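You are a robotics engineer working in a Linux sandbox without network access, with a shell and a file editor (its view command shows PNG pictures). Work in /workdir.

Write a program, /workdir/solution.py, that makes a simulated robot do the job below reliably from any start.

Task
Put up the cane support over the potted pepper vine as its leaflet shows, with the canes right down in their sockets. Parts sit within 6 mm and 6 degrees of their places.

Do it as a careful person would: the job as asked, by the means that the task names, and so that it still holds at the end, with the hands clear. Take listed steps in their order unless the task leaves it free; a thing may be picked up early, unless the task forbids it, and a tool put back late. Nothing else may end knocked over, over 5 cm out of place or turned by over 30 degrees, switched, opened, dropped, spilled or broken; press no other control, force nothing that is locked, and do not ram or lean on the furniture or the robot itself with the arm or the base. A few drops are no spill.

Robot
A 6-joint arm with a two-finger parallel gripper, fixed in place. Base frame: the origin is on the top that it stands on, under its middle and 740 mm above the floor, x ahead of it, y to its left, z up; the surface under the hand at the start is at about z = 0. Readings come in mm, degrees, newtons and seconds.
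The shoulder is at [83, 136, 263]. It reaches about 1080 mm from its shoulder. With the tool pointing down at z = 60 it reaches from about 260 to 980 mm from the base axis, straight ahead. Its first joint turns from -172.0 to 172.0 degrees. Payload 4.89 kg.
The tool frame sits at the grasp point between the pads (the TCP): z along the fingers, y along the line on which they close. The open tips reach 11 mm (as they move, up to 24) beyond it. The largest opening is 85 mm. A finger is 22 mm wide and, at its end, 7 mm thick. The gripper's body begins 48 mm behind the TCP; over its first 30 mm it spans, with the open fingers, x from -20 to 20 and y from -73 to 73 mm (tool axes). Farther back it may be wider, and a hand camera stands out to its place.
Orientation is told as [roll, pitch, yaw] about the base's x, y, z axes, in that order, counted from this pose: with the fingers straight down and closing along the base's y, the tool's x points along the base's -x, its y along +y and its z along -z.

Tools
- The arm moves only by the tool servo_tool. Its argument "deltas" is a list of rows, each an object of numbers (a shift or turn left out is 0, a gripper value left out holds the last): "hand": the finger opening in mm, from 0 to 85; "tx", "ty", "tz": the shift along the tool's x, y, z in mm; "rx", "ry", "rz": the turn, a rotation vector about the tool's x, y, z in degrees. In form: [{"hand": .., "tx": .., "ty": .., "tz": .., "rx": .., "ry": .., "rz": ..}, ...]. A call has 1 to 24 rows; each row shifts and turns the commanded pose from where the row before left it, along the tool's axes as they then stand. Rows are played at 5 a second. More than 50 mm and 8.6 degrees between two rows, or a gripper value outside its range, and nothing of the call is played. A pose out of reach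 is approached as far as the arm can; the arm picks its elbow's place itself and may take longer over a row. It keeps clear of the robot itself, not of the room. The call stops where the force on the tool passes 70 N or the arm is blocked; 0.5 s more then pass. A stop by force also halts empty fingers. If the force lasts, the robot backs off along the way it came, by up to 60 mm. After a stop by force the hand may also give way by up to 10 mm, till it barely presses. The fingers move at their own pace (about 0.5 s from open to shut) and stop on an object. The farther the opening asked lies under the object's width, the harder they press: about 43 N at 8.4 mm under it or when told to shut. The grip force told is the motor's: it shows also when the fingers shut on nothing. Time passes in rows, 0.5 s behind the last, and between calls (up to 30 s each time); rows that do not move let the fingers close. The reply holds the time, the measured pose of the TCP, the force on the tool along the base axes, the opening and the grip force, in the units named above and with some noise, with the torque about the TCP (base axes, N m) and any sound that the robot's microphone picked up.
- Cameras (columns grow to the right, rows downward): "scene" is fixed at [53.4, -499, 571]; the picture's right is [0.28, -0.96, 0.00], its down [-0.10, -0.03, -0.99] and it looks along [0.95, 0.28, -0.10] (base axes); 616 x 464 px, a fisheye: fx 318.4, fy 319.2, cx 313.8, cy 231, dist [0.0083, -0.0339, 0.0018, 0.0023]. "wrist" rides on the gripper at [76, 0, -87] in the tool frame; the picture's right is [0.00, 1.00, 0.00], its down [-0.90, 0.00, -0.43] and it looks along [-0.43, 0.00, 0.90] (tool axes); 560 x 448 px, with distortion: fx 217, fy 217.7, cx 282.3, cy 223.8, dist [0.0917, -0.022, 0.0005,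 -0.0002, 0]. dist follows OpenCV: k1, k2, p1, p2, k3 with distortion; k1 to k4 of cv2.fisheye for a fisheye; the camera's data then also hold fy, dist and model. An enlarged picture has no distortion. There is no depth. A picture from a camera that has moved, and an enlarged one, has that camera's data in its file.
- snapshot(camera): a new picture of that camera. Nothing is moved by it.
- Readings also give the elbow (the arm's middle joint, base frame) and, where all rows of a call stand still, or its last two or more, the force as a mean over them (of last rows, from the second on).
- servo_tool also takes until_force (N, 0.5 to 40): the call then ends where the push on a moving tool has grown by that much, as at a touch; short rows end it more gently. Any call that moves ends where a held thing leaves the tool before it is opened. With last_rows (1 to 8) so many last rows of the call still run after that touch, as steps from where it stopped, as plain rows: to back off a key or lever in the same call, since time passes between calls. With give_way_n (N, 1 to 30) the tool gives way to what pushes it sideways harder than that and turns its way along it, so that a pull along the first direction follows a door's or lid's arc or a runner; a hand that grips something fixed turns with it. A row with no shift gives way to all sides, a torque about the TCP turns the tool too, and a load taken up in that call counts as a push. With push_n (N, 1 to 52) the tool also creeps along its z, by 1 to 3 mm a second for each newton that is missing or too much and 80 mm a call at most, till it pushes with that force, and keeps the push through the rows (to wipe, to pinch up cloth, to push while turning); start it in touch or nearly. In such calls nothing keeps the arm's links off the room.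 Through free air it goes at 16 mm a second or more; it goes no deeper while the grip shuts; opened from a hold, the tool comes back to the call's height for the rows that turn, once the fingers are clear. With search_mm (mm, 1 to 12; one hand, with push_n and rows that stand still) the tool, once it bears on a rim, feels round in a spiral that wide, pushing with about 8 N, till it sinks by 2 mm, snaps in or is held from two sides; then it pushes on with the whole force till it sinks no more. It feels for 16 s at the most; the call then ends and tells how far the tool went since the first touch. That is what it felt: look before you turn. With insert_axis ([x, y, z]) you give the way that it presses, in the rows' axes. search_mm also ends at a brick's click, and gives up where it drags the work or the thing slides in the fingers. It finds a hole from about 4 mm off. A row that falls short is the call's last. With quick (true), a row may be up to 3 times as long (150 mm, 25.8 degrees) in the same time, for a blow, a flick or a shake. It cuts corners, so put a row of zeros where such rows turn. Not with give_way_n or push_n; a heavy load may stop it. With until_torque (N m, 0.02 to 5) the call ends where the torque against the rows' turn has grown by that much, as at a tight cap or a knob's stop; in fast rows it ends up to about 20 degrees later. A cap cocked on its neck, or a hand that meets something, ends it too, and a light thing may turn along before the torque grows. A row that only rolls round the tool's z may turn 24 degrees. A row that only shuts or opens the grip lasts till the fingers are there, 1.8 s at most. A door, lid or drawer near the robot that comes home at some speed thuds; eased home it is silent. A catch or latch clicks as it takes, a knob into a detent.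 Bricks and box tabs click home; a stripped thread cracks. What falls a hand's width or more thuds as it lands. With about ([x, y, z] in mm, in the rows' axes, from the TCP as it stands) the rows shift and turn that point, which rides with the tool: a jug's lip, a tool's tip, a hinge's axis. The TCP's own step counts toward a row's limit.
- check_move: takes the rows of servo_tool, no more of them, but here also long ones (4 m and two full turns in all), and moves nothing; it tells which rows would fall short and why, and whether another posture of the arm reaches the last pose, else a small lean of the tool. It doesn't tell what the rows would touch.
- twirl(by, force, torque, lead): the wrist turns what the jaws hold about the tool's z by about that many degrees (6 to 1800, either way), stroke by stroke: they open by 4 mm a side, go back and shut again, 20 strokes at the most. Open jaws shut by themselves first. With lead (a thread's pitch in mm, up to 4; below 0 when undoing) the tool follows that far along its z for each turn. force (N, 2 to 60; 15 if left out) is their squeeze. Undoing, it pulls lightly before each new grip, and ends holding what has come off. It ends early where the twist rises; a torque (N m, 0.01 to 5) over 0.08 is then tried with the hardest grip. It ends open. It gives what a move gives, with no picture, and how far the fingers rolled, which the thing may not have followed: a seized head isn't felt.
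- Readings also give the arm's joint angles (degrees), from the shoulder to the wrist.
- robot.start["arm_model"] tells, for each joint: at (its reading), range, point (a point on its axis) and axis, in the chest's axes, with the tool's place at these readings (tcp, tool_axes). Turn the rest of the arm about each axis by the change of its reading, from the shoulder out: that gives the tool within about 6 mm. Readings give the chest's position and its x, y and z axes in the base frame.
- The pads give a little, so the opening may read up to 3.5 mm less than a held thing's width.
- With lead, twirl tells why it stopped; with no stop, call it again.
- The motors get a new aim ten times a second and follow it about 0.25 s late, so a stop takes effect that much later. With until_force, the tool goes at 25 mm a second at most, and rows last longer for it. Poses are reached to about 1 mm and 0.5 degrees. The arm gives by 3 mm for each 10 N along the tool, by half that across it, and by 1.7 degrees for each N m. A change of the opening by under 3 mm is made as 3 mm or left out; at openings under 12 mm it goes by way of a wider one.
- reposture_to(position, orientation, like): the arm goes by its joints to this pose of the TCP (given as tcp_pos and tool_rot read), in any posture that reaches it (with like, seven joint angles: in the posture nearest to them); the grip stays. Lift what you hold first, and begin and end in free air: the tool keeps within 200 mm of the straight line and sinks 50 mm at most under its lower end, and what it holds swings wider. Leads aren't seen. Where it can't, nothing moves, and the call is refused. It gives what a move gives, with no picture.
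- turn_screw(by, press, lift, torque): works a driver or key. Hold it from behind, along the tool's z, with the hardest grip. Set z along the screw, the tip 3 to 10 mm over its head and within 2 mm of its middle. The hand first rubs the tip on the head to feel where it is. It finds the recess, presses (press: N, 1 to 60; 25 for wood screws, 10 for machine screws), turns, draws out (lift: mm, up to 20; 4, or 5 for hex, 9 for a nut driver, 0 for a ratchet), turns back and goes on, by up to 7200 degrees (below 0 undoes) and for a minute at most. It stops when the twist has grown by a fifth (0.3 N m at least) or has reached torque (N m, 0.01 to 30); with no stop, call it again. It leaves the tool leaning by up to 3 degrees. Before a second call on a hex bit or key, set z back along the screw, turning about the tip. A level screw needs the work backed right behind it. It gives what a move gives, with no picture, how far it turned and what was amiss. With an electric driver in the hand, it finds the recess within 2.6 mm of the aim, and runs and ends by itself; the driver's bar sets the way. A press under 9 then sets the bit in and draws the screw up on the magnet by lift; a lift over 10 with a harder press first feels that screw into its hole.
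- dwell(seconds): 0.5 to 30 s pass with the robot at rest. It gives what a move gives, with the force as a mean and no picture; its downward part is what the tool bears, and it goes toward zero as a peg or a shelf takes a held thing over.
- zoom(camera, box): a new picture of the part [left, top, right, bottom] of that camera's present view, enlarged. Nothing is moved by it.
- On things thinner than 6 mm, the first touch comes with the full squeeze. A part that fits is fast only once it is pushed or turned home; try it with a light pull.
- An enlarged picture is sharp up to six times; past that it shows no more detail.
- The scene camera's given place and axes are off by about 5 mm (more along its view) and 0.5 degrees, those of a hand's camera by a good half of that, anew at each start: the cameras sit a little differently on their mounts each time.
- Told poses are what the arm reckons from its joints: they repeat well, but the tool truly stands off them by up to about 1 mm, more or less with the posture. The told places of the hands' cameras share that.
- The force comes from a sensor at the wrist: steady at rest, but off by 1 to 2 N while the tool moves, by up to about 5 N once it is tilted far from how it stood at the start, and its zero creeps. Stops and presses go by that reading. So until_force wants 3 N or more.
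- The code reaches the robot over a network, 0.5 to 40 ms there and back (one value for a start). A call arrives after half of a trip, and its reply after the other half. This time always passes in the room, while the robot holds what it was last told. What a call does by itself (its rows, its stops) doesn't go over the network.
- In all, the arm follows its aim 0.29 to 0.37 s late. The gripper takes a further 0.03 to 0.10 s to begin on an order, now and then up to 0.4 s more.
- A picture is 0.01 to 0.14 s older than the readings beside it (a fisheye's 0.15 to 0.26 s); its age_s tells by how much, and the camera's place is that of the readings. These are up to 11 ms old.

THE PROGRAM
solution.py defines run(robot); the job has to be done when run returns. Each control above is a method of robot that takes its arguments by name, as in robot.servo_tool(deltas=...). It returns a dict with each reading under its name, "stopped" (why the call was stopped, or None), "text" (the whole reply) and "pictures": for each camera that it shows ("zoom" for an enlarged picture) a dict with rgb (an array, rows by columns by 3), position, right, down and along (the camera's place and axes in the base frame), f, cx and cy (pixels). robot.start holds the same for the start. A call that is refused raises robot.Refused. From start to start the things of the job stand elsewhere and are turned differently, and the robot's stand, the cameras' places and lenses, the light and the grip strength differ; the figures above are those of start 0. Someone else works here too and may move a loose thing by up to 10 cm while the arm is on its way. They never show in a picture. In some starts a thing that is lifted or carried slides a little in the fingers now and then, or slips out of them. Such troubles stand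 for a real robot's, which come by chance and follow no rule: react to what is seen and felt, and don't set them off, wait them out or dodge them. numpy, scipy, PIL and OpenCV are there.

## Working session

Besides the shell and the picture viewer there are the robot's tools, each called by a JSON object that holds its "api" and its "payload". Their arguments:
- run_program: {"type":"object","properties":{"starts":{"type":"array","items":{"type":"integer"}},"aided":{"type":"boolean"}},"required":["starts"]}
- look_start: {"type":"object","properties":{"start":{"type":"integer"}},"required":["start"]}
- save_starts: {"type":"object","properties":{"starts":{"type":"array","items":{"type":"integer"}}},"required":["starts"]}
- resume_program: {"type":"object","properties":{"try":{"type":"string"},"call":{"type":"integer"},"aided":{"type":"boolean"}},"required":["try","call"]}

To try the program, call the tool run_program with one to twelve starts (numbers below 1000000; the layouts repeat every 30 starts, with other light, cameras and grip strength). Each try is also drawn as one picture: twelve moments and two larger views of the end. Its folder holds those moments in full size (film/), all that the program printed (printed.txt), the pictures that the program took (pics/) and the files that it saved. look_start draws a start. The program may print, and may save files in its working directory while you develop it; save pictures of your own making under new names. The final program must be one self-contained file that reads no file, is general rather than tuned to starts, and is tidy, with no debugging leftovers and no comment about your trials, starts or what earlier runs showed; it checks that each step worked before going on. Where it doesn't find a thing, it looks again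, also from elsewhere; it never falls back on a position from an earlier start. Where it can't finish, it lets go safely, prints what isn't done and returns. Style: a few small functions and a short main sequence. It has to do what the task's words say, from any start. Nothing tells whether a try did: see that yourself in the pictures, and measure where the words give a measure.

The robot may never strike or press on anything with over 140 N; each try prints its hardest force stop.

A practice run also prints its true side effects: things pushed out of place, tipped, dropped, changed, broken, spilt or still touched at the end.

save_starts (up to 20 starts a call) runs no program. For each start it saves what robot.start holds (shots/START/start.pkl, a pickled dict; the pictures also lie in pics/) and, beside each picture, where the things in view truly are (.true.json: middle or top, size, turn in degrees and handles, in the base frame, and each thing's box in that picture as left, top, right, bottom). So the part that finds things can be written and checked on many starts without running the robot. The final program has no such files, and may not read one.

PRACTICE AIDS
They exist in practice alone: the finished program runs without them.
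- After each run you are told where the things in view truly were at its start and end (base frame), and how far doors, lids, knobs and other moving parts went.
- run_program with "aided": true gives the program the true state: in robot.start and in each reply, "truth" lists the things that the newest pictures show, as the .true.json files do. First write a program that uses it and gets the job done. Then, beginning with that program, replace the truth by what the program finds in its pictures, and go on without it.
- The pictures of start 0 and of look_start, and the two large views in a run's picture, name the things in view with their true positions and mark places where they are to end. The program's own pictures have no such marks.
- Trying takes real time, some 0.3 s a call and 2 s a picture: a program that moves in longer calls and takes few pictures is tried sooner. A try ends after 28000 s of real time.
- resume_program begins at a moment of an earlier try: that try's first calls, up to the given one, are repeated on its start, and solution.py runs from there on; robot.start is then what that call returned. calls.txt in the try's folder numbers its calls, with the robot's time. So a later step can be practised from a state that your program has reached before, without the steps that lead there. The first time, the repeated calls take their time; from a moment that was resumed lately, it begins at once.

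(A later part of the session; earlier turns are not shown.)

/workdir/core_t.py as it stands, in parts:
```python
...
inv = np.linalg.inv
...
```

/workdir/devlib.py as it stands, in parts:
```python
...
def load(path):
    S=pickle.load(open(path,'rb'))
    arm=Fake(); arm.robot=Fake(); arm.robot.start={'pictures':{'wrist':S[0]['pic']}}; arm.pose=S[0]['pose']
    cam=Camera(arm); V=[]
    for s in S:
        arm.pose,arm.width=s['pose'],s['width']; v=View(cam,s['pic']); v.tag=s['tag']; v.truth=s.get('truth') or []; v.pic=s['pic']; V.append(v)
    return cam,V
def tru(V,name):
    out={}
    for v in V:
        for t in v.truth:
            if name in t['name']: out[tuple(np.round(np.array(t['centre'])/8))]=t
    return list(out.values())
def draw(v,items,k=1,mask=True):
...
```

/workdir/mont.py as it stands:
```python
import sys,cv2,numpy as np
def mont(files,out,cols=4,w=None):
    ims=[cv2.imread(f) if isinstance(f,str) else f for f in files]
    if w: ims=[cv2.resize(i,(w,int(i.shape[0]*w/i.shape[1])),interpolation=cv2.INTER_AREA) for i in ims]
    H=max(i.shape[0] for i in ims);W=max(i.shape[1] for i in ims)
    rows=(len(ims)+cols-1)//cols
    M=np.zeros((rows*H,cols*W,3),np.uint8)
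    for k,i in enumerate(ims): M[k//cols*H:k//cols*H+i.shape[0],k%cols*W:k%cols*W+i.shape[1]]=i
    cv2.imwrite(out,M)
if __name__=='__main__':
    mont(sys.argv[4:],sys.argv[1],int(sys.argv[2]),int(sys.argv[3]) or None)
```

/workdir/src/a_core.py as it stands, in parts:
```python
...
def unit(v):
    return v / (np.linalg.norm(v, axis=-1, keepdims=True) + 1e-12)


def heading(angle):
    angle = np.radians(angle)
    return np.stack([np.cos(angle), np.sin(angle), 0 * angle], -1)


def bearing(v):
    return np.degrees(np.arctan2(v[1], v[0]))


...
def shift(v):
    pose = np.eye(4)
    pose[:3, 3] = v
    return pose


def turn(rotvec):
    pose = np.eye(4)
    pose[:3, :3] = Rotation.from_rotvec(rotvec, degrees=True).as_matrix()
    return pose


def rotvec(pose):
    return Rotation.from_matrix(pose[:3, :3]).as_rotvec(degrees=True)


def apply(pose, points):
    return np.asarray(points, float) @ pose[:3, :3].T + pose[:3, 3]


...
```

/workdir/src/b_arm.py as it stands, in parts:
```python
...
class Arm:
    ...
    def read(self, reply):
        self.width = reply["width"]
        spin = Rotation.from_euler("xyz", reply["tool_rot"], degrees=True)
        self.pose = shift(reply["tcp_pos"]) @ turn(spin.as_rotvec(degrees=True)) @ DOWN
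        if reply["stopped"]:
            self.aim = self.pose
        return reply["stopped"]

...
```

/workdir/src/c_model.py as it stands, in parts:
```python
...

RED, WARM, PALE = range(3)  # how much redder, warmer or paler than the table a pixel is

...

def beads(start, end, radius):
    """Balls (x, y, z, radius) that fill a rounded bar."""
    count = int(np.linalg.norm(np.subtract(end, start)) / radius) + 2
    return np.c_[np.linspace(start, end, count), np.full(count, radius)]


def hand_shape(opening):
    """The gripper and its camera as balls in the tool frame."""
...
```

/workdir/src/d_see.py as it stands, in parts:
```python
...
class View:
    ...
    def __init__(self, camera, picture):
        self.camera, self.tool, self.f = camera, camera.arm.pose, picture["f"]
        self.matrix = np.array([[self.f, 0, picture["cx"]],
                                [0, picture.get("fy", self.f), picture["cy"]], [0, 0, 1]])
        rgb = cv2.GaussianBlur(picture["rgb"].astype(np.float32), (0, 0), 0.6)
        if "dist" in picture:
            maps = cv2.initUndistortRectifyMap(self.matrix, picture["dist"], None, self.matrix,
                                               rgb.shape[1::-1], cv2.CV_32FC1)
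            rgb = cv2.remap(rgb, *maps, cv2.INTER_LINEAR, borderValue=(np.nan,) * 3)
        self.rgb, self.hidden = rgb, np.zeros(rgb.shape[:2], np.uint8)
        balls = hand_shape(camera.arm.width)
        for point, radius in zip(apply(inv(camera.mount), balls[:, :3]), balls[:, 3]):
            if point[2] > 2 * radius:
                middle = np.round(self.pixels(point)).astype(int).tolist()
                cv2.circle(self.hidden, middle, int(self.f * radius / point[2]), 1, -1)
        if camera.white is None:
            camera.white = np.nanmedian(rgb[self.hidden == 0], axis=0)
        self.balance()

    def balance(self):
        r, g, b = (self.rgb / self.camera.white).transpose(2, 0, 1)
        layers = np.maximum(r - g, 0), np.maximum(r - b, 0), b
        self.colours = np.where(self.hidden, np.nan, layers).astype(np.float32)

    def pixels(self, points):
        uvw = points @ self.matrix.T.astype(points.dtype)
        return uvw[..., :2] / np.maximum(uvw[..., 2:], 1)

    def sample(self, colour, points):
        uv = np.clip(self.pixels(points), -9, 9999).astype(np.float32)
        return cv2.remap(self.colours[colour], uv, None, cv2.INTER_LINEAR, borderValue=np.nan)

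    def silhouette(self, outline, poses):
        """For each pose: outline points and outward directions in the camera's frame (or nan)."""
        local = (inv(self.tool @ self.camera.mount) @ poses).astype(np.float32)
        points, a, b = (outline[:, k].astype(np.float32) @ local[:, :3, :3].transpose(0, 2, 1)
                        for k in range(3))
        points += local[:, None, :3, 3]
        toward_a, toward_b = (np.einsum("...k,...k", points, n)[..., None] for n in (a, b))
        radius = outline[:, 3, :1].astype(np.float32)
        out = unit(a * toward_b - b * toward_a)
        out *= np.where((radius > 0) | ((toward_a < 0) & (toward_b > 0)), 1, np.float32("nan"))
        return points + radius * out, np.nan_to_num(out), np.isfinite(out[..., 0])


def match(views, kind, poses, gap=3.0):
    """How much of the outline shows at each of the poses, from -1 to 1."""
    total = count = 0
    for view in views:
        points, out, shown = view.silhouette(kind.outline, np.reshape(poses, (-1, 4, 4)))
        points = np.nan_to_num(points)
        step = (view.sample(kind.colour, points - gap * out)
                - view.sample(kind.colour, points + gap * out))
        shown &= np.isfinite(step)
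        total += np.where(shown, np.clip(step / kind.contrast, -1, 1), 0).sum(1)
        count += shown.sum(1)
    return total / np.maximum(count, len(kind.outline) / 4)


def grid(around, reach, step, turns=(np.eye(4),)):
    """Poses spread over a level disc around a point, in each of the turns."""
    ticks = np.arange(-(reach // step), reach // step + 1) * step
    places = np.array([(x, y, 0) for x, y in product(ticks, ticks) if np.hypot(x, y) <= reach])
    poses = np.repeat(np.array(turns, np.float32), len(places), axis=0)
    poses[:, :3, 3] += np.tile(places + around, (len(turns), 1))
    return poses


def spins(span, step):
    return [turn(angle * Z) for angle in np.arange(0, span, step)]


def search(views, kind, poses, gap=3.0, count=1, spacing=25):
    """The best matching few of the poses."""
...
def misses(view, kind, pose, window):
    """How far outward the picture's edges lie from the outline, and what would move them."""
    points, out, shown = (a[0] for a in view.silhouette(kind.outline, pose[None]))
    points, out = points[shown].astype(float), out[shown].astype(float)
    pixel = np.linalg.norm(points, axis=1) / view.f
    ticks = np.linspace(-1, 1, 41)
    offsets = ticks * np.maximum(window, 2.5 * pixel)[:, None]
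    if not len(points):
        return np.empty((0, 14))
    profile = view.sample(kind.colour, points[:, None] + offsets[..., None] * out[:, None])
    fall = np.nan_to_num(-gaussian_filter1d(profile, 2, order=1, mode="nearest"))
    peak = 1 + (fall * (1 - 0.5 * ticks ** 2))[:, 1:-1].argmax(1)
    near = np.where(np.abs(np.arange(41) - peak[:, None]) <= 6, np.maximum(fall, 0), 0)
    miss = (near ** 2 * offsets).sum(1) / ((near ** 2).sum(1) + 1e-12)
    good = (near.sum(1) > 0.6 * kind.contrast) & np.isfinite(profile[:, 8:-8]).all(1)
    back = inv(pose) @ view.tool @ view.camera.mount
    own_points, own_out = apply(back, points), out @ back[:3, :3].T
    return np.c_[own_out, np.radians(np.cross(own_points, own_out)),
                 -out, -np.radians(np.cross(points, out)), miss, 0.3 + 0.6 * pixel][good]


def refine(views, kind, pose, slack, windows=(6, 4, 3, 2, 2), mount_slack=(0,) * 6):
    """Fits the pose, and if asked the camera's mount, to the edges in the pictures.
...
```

View /workdir/pics/m1.png

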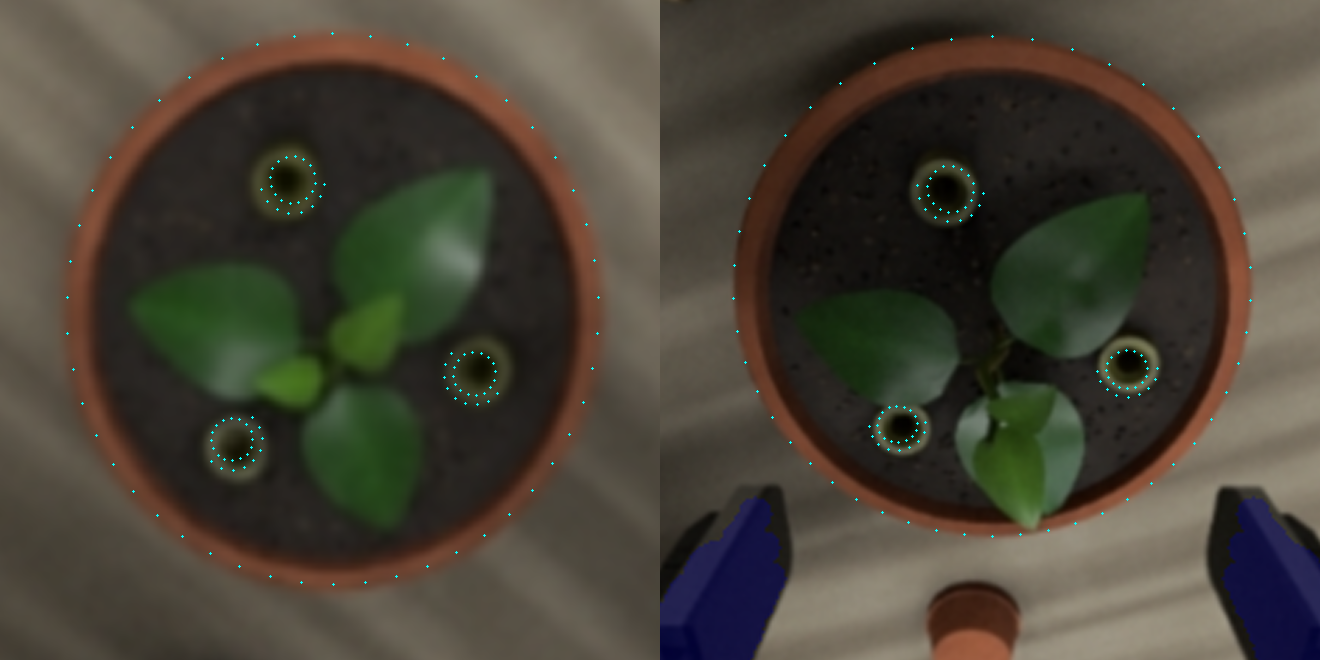

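```bash
cd /workdir; python3 - <<'E'
s=open('src/c_model.py').read()
a=s.index('RED, WARM'); b=s.index('def beads')
s=s[:a]+'''# What sets a thing off from its ground: a layer of the picture, and the least step in it.
CLAY, RATTAN, WOOD, BAMBOO, SLEEVE, PAPER = (0, .15), (0, .08), (1, .12), (1, .12), (2, .15), (3, .2)


def edge(points, face, other_face, looks, radius=0):
    """Outline rows: points on an edge and the normals of its two faces, or a tube's axis."""
    points, a, b, rest = np.broadcast_arrays(points, face, other_face, [radius, *looks])
    return np.r_[np.stack([points, a, b, rest], 1), np.stack([points, b, a, rest], 1)]


def ring(radius, z, looks, end=1, wall=(1, 0), tube=0, count=24):
    """A round edge between an end face (up or down) and a wall (normal: outward, upward)."""
    out = heading(np.arange(count) * 360 / count)
    return edge(radius * out + z * Z, end * Z, wall[0] * out + wall[1] * Z, looks, tube)


def block(size, looks, count=6):
    """The edges of a box with these half sizes."""
    rows = []
    for k, i, j in product(range(3), (-1, 1), (-1, 1)):
        along, a, b = np.roll(np.eye(3), k, axis=0) * [[1], [i], [j]]
        ticks = np.linspace(-0.8, 0.8, int(count * size @ along / max(size)) + 2)
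        rows.append(edge((a + b + np.outer(ticks, along)) * size, a, b, looks))
    return np.concatenate(rows)


def placed(pose, outline):
    moved = outline.copy()
    moved[:, :3] = outline[:, :3] @ pose[:3, :3].T
    moved[:, 0] += pose[:3, 3]
    return moved


@dataclass(eq=False)
class Kind:
    name: str
    outline: np.ndarray
    solids: list  # boxes (pose, 3 half sizes) and cylinders (pose, radius and half height)


SOCKETS = [turn(120 * k * Z) @ shift([49.7, 0, 83.8]) @ turn(-12 * Y) for k in range(3)]
SOCKET_DEPTH = 55
MOUTH = np.r_[ring(10.4, 0, SLEEVE, wall=(0.2, -1), count=16)[:16],
              ring(7.2, 0, SLEEVE, wall=(-0.2, -1), count=16)[:16]]
RIM = ring(91.5, 80.5, CLAY, count=48)[:48]
SLANT = shift(-96 * Y) @ turn(-27 * X) @ shift(148 * Z)

POT_RIM = Kind("pot", RIM[::2], [])
POT = Kind("pot", np.concatenate([RIM] + [placed(s, MOUTH) for s in SOCKETS]),
           [(shift(42 * Z), (93, 42)), (shift(125 * Z), (20, 42))])
CANE = Kind("cane", np.r_[edge(np.linspace(-105 * Z, 105 * Z, 14), X, Y, BAMBOO, 4.5),
                          ring(4.5, 115, BAMBOO, count=8), ring(4.5, -115, BAMBOO, -1, count=8)],
            [(np.eye(4), (5, 115))])
LARGE = Kind("large hoop", ring(47.5, 0, RATTAN, tube=3.5), [(np.eye(4), (51, 3.5))])
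SMALL = Kind("small hoop", ring(34.5, 0, RATTAN, tube=3.5), [(np.eye(4), (38, 3.5))])
CAP = Kind("cap", np.r_[ring(22, 16.5, CLAY, wall=(1, 0.4)), ring(29.5, -16.5, CLAY, -1),
                        ring(29.5, -8.5, CLAY, wall=(1, -1), count=12)], [(np.eye(4), (30, 17))])
HOLDER = Kind("holder", block(np.array([30, 95, 22.5]), RATTAN), [(np.eye(4), (33, 98, 24))])
LEAFLET = Kind("leaflet", placed(SLANT, block(np.array([210, 1, 148]), PAPER)),
               [(SLANT @ shift(30 * Y), (225, 42, 165)),
                (shift(200 * Y), (2000, 110, 2000))])  # the wall behind it


def rest_kind(spread, length):
    bars = [shift([x, 0, 6]) for x in (-spread, spread)]
    line = edge(np.linspace([0, -length, 3], [0, length, 3], 8), X, Z, WOOD, 4.8)
    return Kind("rest", np.concatenate([placed(bar, line) for bar in bars]),
                [(bar, (5, length + 4, 6)) for bar in bars])


RESTS = {LARGE: rest_kind(22, 54), SMALL: rest_kind(16, 41)}


'''+s[b:]
open('src/c_model.py','w').write(s)
s=open('src/d_see.py').read()
a=s.index('    def balance'); b=s.index('def grid')
s=s[:a]+'''    def balance(self):
        r, g, b = (self.rgb / self.camera.white).transpose(2, 0, 1)
        layers = np.where(self.hidden, np.nan, [np.maximum(r - g, 0), np.maximum(r - b, 0), r, b])
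        layers[:, [0, -1]] = np.nan
        self.layers = np.concatenate(layers).astype(np.float32)

    def pixels(self, points):
        uvw = points @ self.matrix.T.astype(points.dtype)
        return uvw[..., :2] / np.maximum(uvw[..., 2:], 1)

    def sample(self, layer, points):
        height, width = self.hidden.shape
        uv = np.clip(self.pixels(points), (-1, 0), (width, height - 1)).astype(np.float32)
        uv[..., 1] += layer * height
        return cv2.remap(self.layers, uv, None, cv2.INTER_LINEAR, borderValue=np.nan)

    def silhouette(self, outline, poses):
        """For each pose: the outline's points and outward directions in the camera's frame,
        and which of them lie on the silhouette."""
        local = (inv(self.tool @ self.camera.mount) @ poses).astype(np.float32)
        outline = outline.astype(np.float32)
        points, a, b = (outline[:, k] @ local[:, :3, :3].transpose(0, 2, 1) for k in range(3))
        points += local[:, None, :3, 3]
        toward_a, toward_b = (np.einsum("...k,...k", points, n) for n in (a, b))
        out, radius = unit(a * toward_b[..., None] - b * toward_a[..., None]), outline[:, 3, 0]
        return points + radius[:, None] * out, out, (radius > 0) | (toward_a < 0) & (toward_b > 0)


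def match(views, kind, poses, gap=3.0):
    """How much of the outline shows at each of the poses, from -1 to 1."""
    total = seen = due = 0
    _, layer, least = kind.outline[:, 3].T
    for view in views:
        points, out, shown = view.silhouette(kind.outline, np.reshape(poses, (-1, 4, 4)))
        step = view.sample(layer, points - gap * out) - view.sample(layer, points + gap * out)
        due += shown.sum(1)
        shown &= np.isfinite(step)
        seen += shown.sum(1)
        total += np.where(shown, np.clip(step / least, -1, 1), 0).sum(1)
    return total / np.maximum(seen, 0.6 * due + 1)


'''+s[b:]
s=s.replace('''    points, out = points[shown].astype(float), out[shown].astype(float)
''','''    points, out = points[shown].astype(float), out[shown].astype(float)
    _, layer, least = kind.outline[shown, 3].T
''').replace('view.sample(kind.colour, points[:, None]','view.sample(layer[:, None], points[:, None]').replace('0.6 * kind.contrast','0.6 * least')
open('src/d_see.py','w').write(s)
E
cat > t2.py <<'E'
from devlib import *
np.set_printoptions(precision=2,suppress=True)
D=[]
for run in sorted(glob.glob('runs/020*')):
    cam,V=load(run+'/shots.pkl'); H=[v for v in V if v.tag=='high']; L=[v for v in V if v.tag=='low']
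    cam.white=np.nanmedian(np.concatenate([v.rgb[v.hidden==0] for v in H]),axis=0)
    for v in V: v.balance()
    D.append((cam,cam.mount.copy(),V,H,L))
for R,z in ((91,80.5),(92,80.5),(91.5,77),(92,76),(92,72)):
  print(R,z)
  RIM=ring(R,z,CLAY,count=48)[:48]; PR=Kind('',RIM,[]); M=Kind('',np.concatenate([placed(s,MOUTH) for s in SOCKETS]),[]); PT=Kind('',np.r_[RIM,M.outline],[])
  for cam,m0,V,H,L in D:
    cam.mount=m0.copy(); T=tru(V,'pot')[0]; p=shift([*T['centre'][:2],0])@turn((T['yaw']+90)*Z)
    p=refine(H+L,PR,p,[8,8,0,0,0,0],(8,6,4,3,2),[3,3,3,.6,.6,.6])
    p=refine(L,M,p,[0,0,0,0,0,3],(2,2,1.5,1.5))
    out=[]
    for kind,zz,name in ((LARGE,15.5,'large r'),(SMALL,15.5,'small r'),(CAP,16.5,'cap')):
        t=np.array(tru(V,name)[0]['centre']); q=refine(H,kind,shift([*t[:2],zz]),[4,4,0,0,0,0]); out.append((q[:3,3]-t)@unit((t-p[:3,3])*[1,1,0]))
    S=[]
    for s in SOCKETS:
        q=refine(L,Kind('',MOUTH,[]),p@s,[2,2,3,0,0,0],(2,1.5,1.5,1.5)); c=apply(inv(p),q[:3,3]); S.append([np.hypot(*c[:2]),c[2]])
    print('  dz',(inv(m0)@cam.mount)[2,3].round(1),'yaw',round(bearing(p[:3,0])%120-(T['yaw']+90)%120,1),np.array([np.median(misses(v,PR,p,2)[:,12]) for v in H+L]),'radial',np.array(out),'sock',np.mean(S,0))
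E
python3 t2.py
```

```text
91 80.5
  dz 0.0 yaw 0.1 [ 0.41  0.36  0.47 -0.03 -0.07 -0.13] radial [-0.92 -1.26 -0.83] sock [50.06 85.17]
  dz -6.4 yaw 0.1 [ 0.35  0.4   0.41 -0.14 -0.02 -0.13] radial [-0.69 -1.16 -0.17] sock [49.95 85.89]
  dz 0.5 yaw -0.5 [ 0.37  0.43  0.48 -0.02 -0.04 -0.05] radial [-0.78 -0.45 -0.32] sock [50.05 85.6 ]
  dz -2.5 yaw 0.0 [ 0.55  0.54  0.4  -0.09 -0.13 -0.04] radial [-0.8  -0.27 -0.27] sock [50.01 85.7 ]
92 80.5
  dz -2.6 yaw 0.1 [ 0.02 -0.04  0.1   0.01 -0.01 -0.03] radial [-0.03 -0.38 -0.09] sock [50.65 85.35]
  dz -9.1 yaw 0.1 [-0.01  0.03 -0.01 -0.09  0.03 -0.03] radial [ 0.11 -0.2   0.74] sock [50.51 86.  ]
  dz -2.1 yaw -0.5 [-0.02  0.02 -0.01  0.08  0.   -0.  ] radial [0.23 0.51 0.59] sock [50.63 85.74]
  dz -5.1 yaw -0.1 [ 0.09  0.04  0.03 -0.01 -0.09  0.02] radial [0.15 0.64 0.77] sock [50.6  85.93]
91.5 77
  dz 1.9 yaw 0.3 [ 0.27  0.23  0.25 -0.02 -0.03 -0.1 ] radial [-1.57 -1.93 -1.49] sock [50.33 81.94]
  dz -4.6 yaw 0.2 [ 0.25  0.26  0.17 -0.12  0.03 -0.07] radial [-1.29 -1.73 -0.92] sock [50.24 82.58]
  dz 2.3 yaw -0.4 [ 0.15  0.25  0.24 -0.   -0.02 -0.01] radial [-1.64 -1.22 -1.21] sock [50.33 82.26]
  dz -0.6 yaw 0.0 [ 0.29  0.29  0.2  -0.09 -0.06 -0.  ] radial [-1.49 -0.96 -1.26] sock [50.31 82.39]
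92 76
  dz 1.5 yaw 0.5 [ 0.05 -0.02  0.01 -0.   -0.01 -0.01] radial [-1.45 -1.81 -1.4 ] sock [50.63 80.99]
  dz -5.1 yaw 0.1 [-0.02  0.02  0.01 -0.09  0.03 -0.01] radial [-1.15 -1.53 -0.78] sock [50.5  81.73]
  dz 1.9 yaw -0.3 [-0.01  0.04 -0.01  0.02 -0.01  0.01] radial [-1.48 -1.09 -1.15] sock [50.62 81.37]
  dz -1.0 yaw 0.1 [ 0.05  0.01  0.04 -0.02 -0.04  0.03] radial [-1.37 -0.79 -1.12] sock [50.6  81.51]
92 72
  dz 5.0 yaw 0.8 [ 0.05 -0.01  0.04 -0.   -0.02 -0.01] radial [-2.72 -3.03 -2.52] sock [50.63 77.2 ]
  dz -1.5 yaw -0.1 [ 0.01  0.07  0.03 -0.03  0.03  0.01] radial [-2.27 -2.78 -2.14] sock [50.48 77.98]
  dz 5.5 yaw -0.2 [ 0.02  0.11 -0.    0.04 -0.01  0.  ] radial [-3.06 -2.56 -2.61] sock [50.61 77.49]
  dz 2.5 yaw -0.0 [ 0.09  0.01  0.02 -0.02 -0.03  0.03] radial [-2.75 -2.05 -2.76] sock [50.57 77.7 ]
```

```bash
cd /workdir; sed -i 's/shift(\[49.7, 0, 83.8\])/shift([50.5, 0, 85.2])/; s/SOCKET_DEPTH = 55/SOCKET_DEPTH = 56.5/; s/ring(91.5, 80.5, CLAY/ring(92, 80, CLAY/' src/c_model.py
cat > t1.py <<'E'
from devlib import *
np.set_printoptions(precision=2,suppress=True)
for run in sorted(glob.glob(sys.argv[1])):
    cam,V=load(run+'/shots.pkl'); H=[v for v in V if v.tag=='high']; L=[v for v in V if v.tag=='low']
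    cam.white=np.nanmedian(np.concatenate([v.rgb[v.hidden==0] for v in H]),axis=0)
    for v in V: v.balance()
    t0=time.time()
    p,p2=search(V[1:2],POT_RIM,grid(V[1].tool[:3,3]*[1,1,0],650,5),gap=4,count=2); s=match(V[1:2],POT_RIM,[p,p2],4)
    T=tru(V,'pot')[0]
    m0=cam.mount.copy()
    p=refine(H+L,POT_RIM,p,[8,8,0,0,0,0],(10,8,6,4),[3,3,5,.6,.6,.6])
    p,=search(L,POT,grid(p[:3,3],0,1,spins(120,2)),gap=1.6)
    p=refine(H+L,POT,p,[3,3,0,0,0,3],(3,2,2,1.5,1.5),[3,3,5,.6,.6,.6])
    d=inv(m0)@cam.mount
    print(run,'pot',s,p[:2,3]-T['centre'][:2],round(bearing(p[:3,0])-(T['yaw']+90)%120,1),match(L,POT,p,1.6),'mount',d[:3,3],rotvec(d))
    items=[(POT,p)]; c=p[:3,3]
    t0=time.time()
    q,q2=search(H,LEAFLET,grid(c,600,25,spins(360,6)),gap=22,count=2,spacing=80); s=match(H,LEAFLET,[q,q2],22); q=refine(H,LEAFLET,q,[30,30,0,0,0,6],(30,20,12,8,6))
    T=tru(V,'leaflet')[0]; print('  leaflet',s,match(H,LEAFLET,q,5),q[:2,3]-T['centre'][:2],round(bearing(q[:3,0])-T['yaw']),round(time.time()-t0,1)); items.append((LEAFLET,q))
    t0=time.time()
    q,q2=search(H,HOLDER,grid(c+22.5*Z,480,12,spins(180,10)),gap=9,count=2,spacing=80); s=match(H,HOLDER,[q,q2],9); q=refine(H,HOLDER,q,[10,10,0,0,0,6],(12,8,6,4,3))
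    T=tru(V,'holder')[0]; print('  holder',s,match(H,HOLDER,q),q[:2,3]-T['centre'][:2],round(bearing(q[:3,0])-T['yaw']%180,1),round(time.time()-t0,1)); items.append((HOLDER,q))
    for y in (-65,0,65):
        r=refine(H,CANE,q@shift([0,y,97.5]),[3,3,0,1,1,0]);T=min(tru(V,'bamboo'),key=lambda t:np.linalg.norm(t['centre']-r[:3,3]))
        print('     cane',match(H,CANE,r),r[:3,3]-T['centre'],r[:2,2]*57); items.append((CANE,r))
    for kind,z,name in ((LARGE,15.5,'large r'),(SMALL,15.5,'small r'),(CAP,16.5,'cap')):
        t0=time.time()
        q,q2=search(H,kind,grid(c+z*Z,480,4),count=2,gap=3.5)
        q=refine(H,kind,q,[4,4,0,0,0,0]); T=tru(V,name)[0]
        print('  ',kind.name,match(H,kind,[q,q2]),(q[:2,3]-T['centre'][:2]),round(time.time()-t0,1),end='')
        items.append((kind,q))
        if kind in RESTS:
            r,=search(H,RESTS[kind],grid(q[:3,3]*[1,1,0],0,1,spins(180,4)));print(' rest',round(bearing(r[:3,0])-T['yaw']%180),match(H,RESTS[kind],r),end=''); items.append((RESTS[kind],r))
    print()
    if '121' in run: mont([draw(v,items,1.25) for v in (H[1],L[0])],'pics/m1.png',2,700)
E
python3 t1.py 'runs/020*'
```

```text
runs/020_start120 pot [1.   0.59] [-0.27  0.  ] 0.2 [0.87] mount [-1.4   3.61 -2.02] [0.03 0.19 0.13]
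  leaflet [0.67 0.66] [0.13] [211.42 557.95] -175 5.0
  holder [1.  0.5] [0.99] [ 0.09 -0.4 ] -0.1 3.5
     cane [0.72] [-0.07  0.05 -0.  ] [-0.59 -0.15]
     cane [0.7] [1.14 0.2  0.  ] [-0.68 -0.18]
     cane [0.44] [-0.18  0.24 -0.  ] [-0.39 -0.  ]
   large hoop [0.99 0.2 ] [0.19 0.26] 0.9 rest -1 [0.79]   small hoop [0.99 0.34] [-0.47  0.42] 0.9 rest 2 [0.67]   cap [1.   0.38] [-0.05 -0.27] 2.0
runs/020_start121 pot [1.   0.37] [-0.04  0.28] 0.1 [0.9] mount [-1.72 -2.67 -8.61] [-0.29  0.16  0.17]
  leaflet [0.67 0.67] [0.32] [  0.28 270.28] -184 5.0
  holder [0.99 0.48] [0.99] [ 1.02 -0.99] -180.7 3.6
     cane [0.57] [ 0.95 -0.65 -0.  ] [-0.62  0.19]
     cane [0.46] [ 0.   -0.56 -0.  ] [-0.65 -0.03]
     cane [0.7] [ 1.39 -0.44  0.  ] [-0.55 -0.29]
   large hoop [0.99 0.18] [0.18 1.27] 0.9 rest -1 [0.76]   small hoop [0.95 0.32] [-0.71  0.36] 0.9 rest 1 [0.65]   cap [1.   0.42] [0.98 0.34] 2.0
runs/020_start126 pot [1.   0.47] [-0.15 -0.15] -0.5 [0.94] mount [ 0.29  0.83 -1.44] [-0.4   0.24  0.11]
  leaflet [0.74 0.73] [0.43] [-511.18  -97.13] 182 5.3
  holder [0.99 0.5 ] [0.98] [0.72 1.7 ] -0.4 3.9
     cane [0.52] [1.12 0.46 0.  ] [ 0.37 -0.36]
     cane [0.68] [ 0.72  1.27 -0.  ] [ 0.27 -0.57]
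     cane [0.65] [0.55 1.47 0.  ] [ 0.09 -0.66]
   large hoop [1.  0.2] [-1.26 -0.7 ] 0.9 rest 1 [0.78]   small hoop [0.98 0.34] [ 0.91 -0.23] 0.9 rest 0 [0.65]   cap [0.99 0.36] [-0.88  1.47] 2.0
runs/020_start129 pot [1.  0.4] [-0.55  0.26] 0.0 [0.93] mount [-1.17  1.45 -4.5 ] [0.08 0.   0.07]
  leaflet [0.66 0.64] [0.39] [-53.33  53.93] 32 4.9
  holder [0.97 0.5 ] [0.97] [1.04 0.84] -0.3 3.6
     cane [0.68] [-0.17 -1.19 -0.  ] [-0.05 -0.37]
     cane [0.67] [ 0.21 -0.69 -0.  ] [-0.04 -0.36]
     cane [0.49] [-0.24 -0.43 -0.  ] [-0.2  -0.17]
   large hoop [0.99 0.18] [-0.77  0.02] 0.9 rest 2 [0.75]   small hoop [0.96 0.3 ] [0.09 0.4 ] 0.8 rest 0 [0.59]   cap [0.98 0.34] [0.46 0.26] 1.9
```

View /workdir/pics/m1.png

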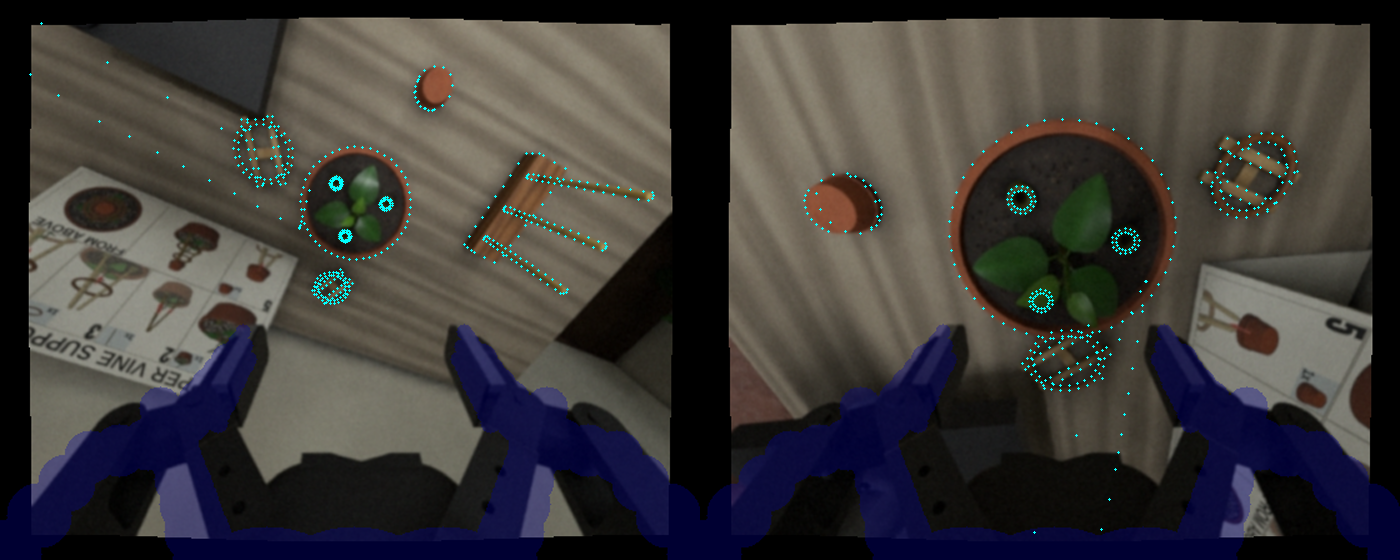

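```bash
cd /workdir; python3 - <<'E'
s=open('src/d_see.py').read()
a=s.index('        balls = hand_shape'); b=s.index('        if camera.white is None')
s=s[:a]+'''        corners = np.array(list(product((-1.1, 1.1), repeat=3)))
        for ball in hand_shape(camera.arm.width):
            cube = apply(inv(camera.mount), ball[:3] + ball[3] * corners)
            if cube[:, 2].min() > 10:
                cv2.fillConvexPoly(self.hidden, cv2.convexHull(self.pixels(cube).astype(np.int32)), 1)
'''+s[b:]
s=s.replace("[np.maximum(r - g, 0), np.maximum(r - b, 0), r, b])","np.maximum([r - g, r - b, r, b - r], 0))")
s+='''

def locate(views, kind, poses, step, slack, tries=3):
    """The pose that fits best, out of the likeliest few on a grid of that step, and its match."""
    windows = np.geomspace(1.5 * step, 2, 5)
    found = [refine(views, kind, pose, slack, windows)
             for pose in search(views, kind, poses, max(3, 0.8 * step), tries, 2.5 * step)]
    scores = match(views, kind, found)
    return found[scores.argmax()], scores.max()
'''
open('src/d_see.py','w').write(s)
s=open('src/c_model.py').read()
s=s.replace('(3, .2)','(3, .1)')
open('src/c_model.py','w').write(s)
E
cat > t2.py <<'E'
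from devlib import *
np.set_printoptions(precision=2,suppress=True)
ims=[]
for run in sorted(glob.glob('runs/020*')):
    cam,V=load(run+'/shots.pkl'); H=[v for v in V if v.tag=='high']; L=[v for v in V if v.tag=='low']
    cam.white=np.nanmedian(np.concatenate([v.rgb[v.hidden==0] for v in H]),axis=0)
    for v in V: v.balance()
    c=np.array(tru(V,'pot')[0]['centre'])*[1,1,0]; T=tru(V,'leaflet')[0]; Q=shift([*T['centre'][:2],0])@turn(T['yaw']*Z)
    t0=time.time()
    C=search(H,LEAFLET,grid(c,600,25,spins(360,8)),gap=20,count=5,spacing=60)
    print(run,'true',[match(H,LEAFLET,Q,g) for g in (3,6,20)],time.time()-t0)
    for q in C:
        s=match(H,LEAFLET,q,20); q=refine(H,LEAFLET,q,[30,30,0,0,0,6],(36,20,12,8,5));print('   ',s,match(H,LEAFLET,q,3),match(H,LEAFLET,q,6),q[:2,3]-T['centre'][:2],round(bearing(q[:3,0])-T['yaw']))
    v=H[1]; h=448; im=cv2.cvtColor(np.clip(np.nan_to_num(v.layers[3*h:])*600,0,255).astype(np.uint8),cv2.COLOR_GRAY2BGR); im[v.hidden>0]=(90,0,0)
    ims.append(im)
ims.append(draw(v,[(LEAFLET,Q)]))
mont(ims,'pics/m1.png',3,460)
E
python3 t2.py
```

```text
runs/020_start120 true [array([0.54]), array([0.58]), array([0.59])] 3.9434266090393066
    [0.74] [0.56] [0.67] [-3.68 -7.04] -3
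    [0.5] [0.17] [0.22] [314.5  -37.67] -173
    [0.47] [0.43] [0.46] [-0.38 83.24] -179
    [0.45] [0.33] [0.34] [ 60.15 -86.04] -106
    [0.43] [0.17] [0.23] [274.15 -47.24] -171
runs/020_start121 true [array([0.44]), array([0.69]), array([0.63])] 3.76595401763916
    [0.6] [0.55] [0.62] [2.34 1.14] 1
    [0.54] [0.21] [0.31] [124.43 526.65] -272
    [0.47] [0.23] [0.33] [220.99 -25.72] -169
    [0.44] [0.23] [0.32] [ 53.57 -82.75] -105
    [0.44] [0.26] [0.35] [-94.63   4.14] 1
runs/020_start126 true [array([0.51]), array([0.56]), array([0.57])] 3.766695976257324
    [0.57] [0.53] [0.59] [-0.4 -1.3] 0
    [0.46] [0.04] [0.13] [-206.3   262.29] 191
    [0.46] [0.13] [0.2] [-268.99  290.67] 179
    [0.43] [0.28] [0.36] [26.16 71.47] -113
    [0.42] [0.09] [0.16] [-761.76  249.65] -37
runs/020_start129 true [array([0.74]), array([0.71]), array([0.62])] 3.805222988128662
    [0.67] [0.75] [0.67] [-0.33  1.28] 0
    [0.5] [0.24] [0.34] [ 13.95 341.28] 182
    [0.45] [0.34] [0.41] [-165.27   -4.8 ] 177
    [0.45] [0.33] [0.42] [-90.56  -5.59] 183
    [0.44] [0.26] [0.29] [34.51 16.17] 8
```

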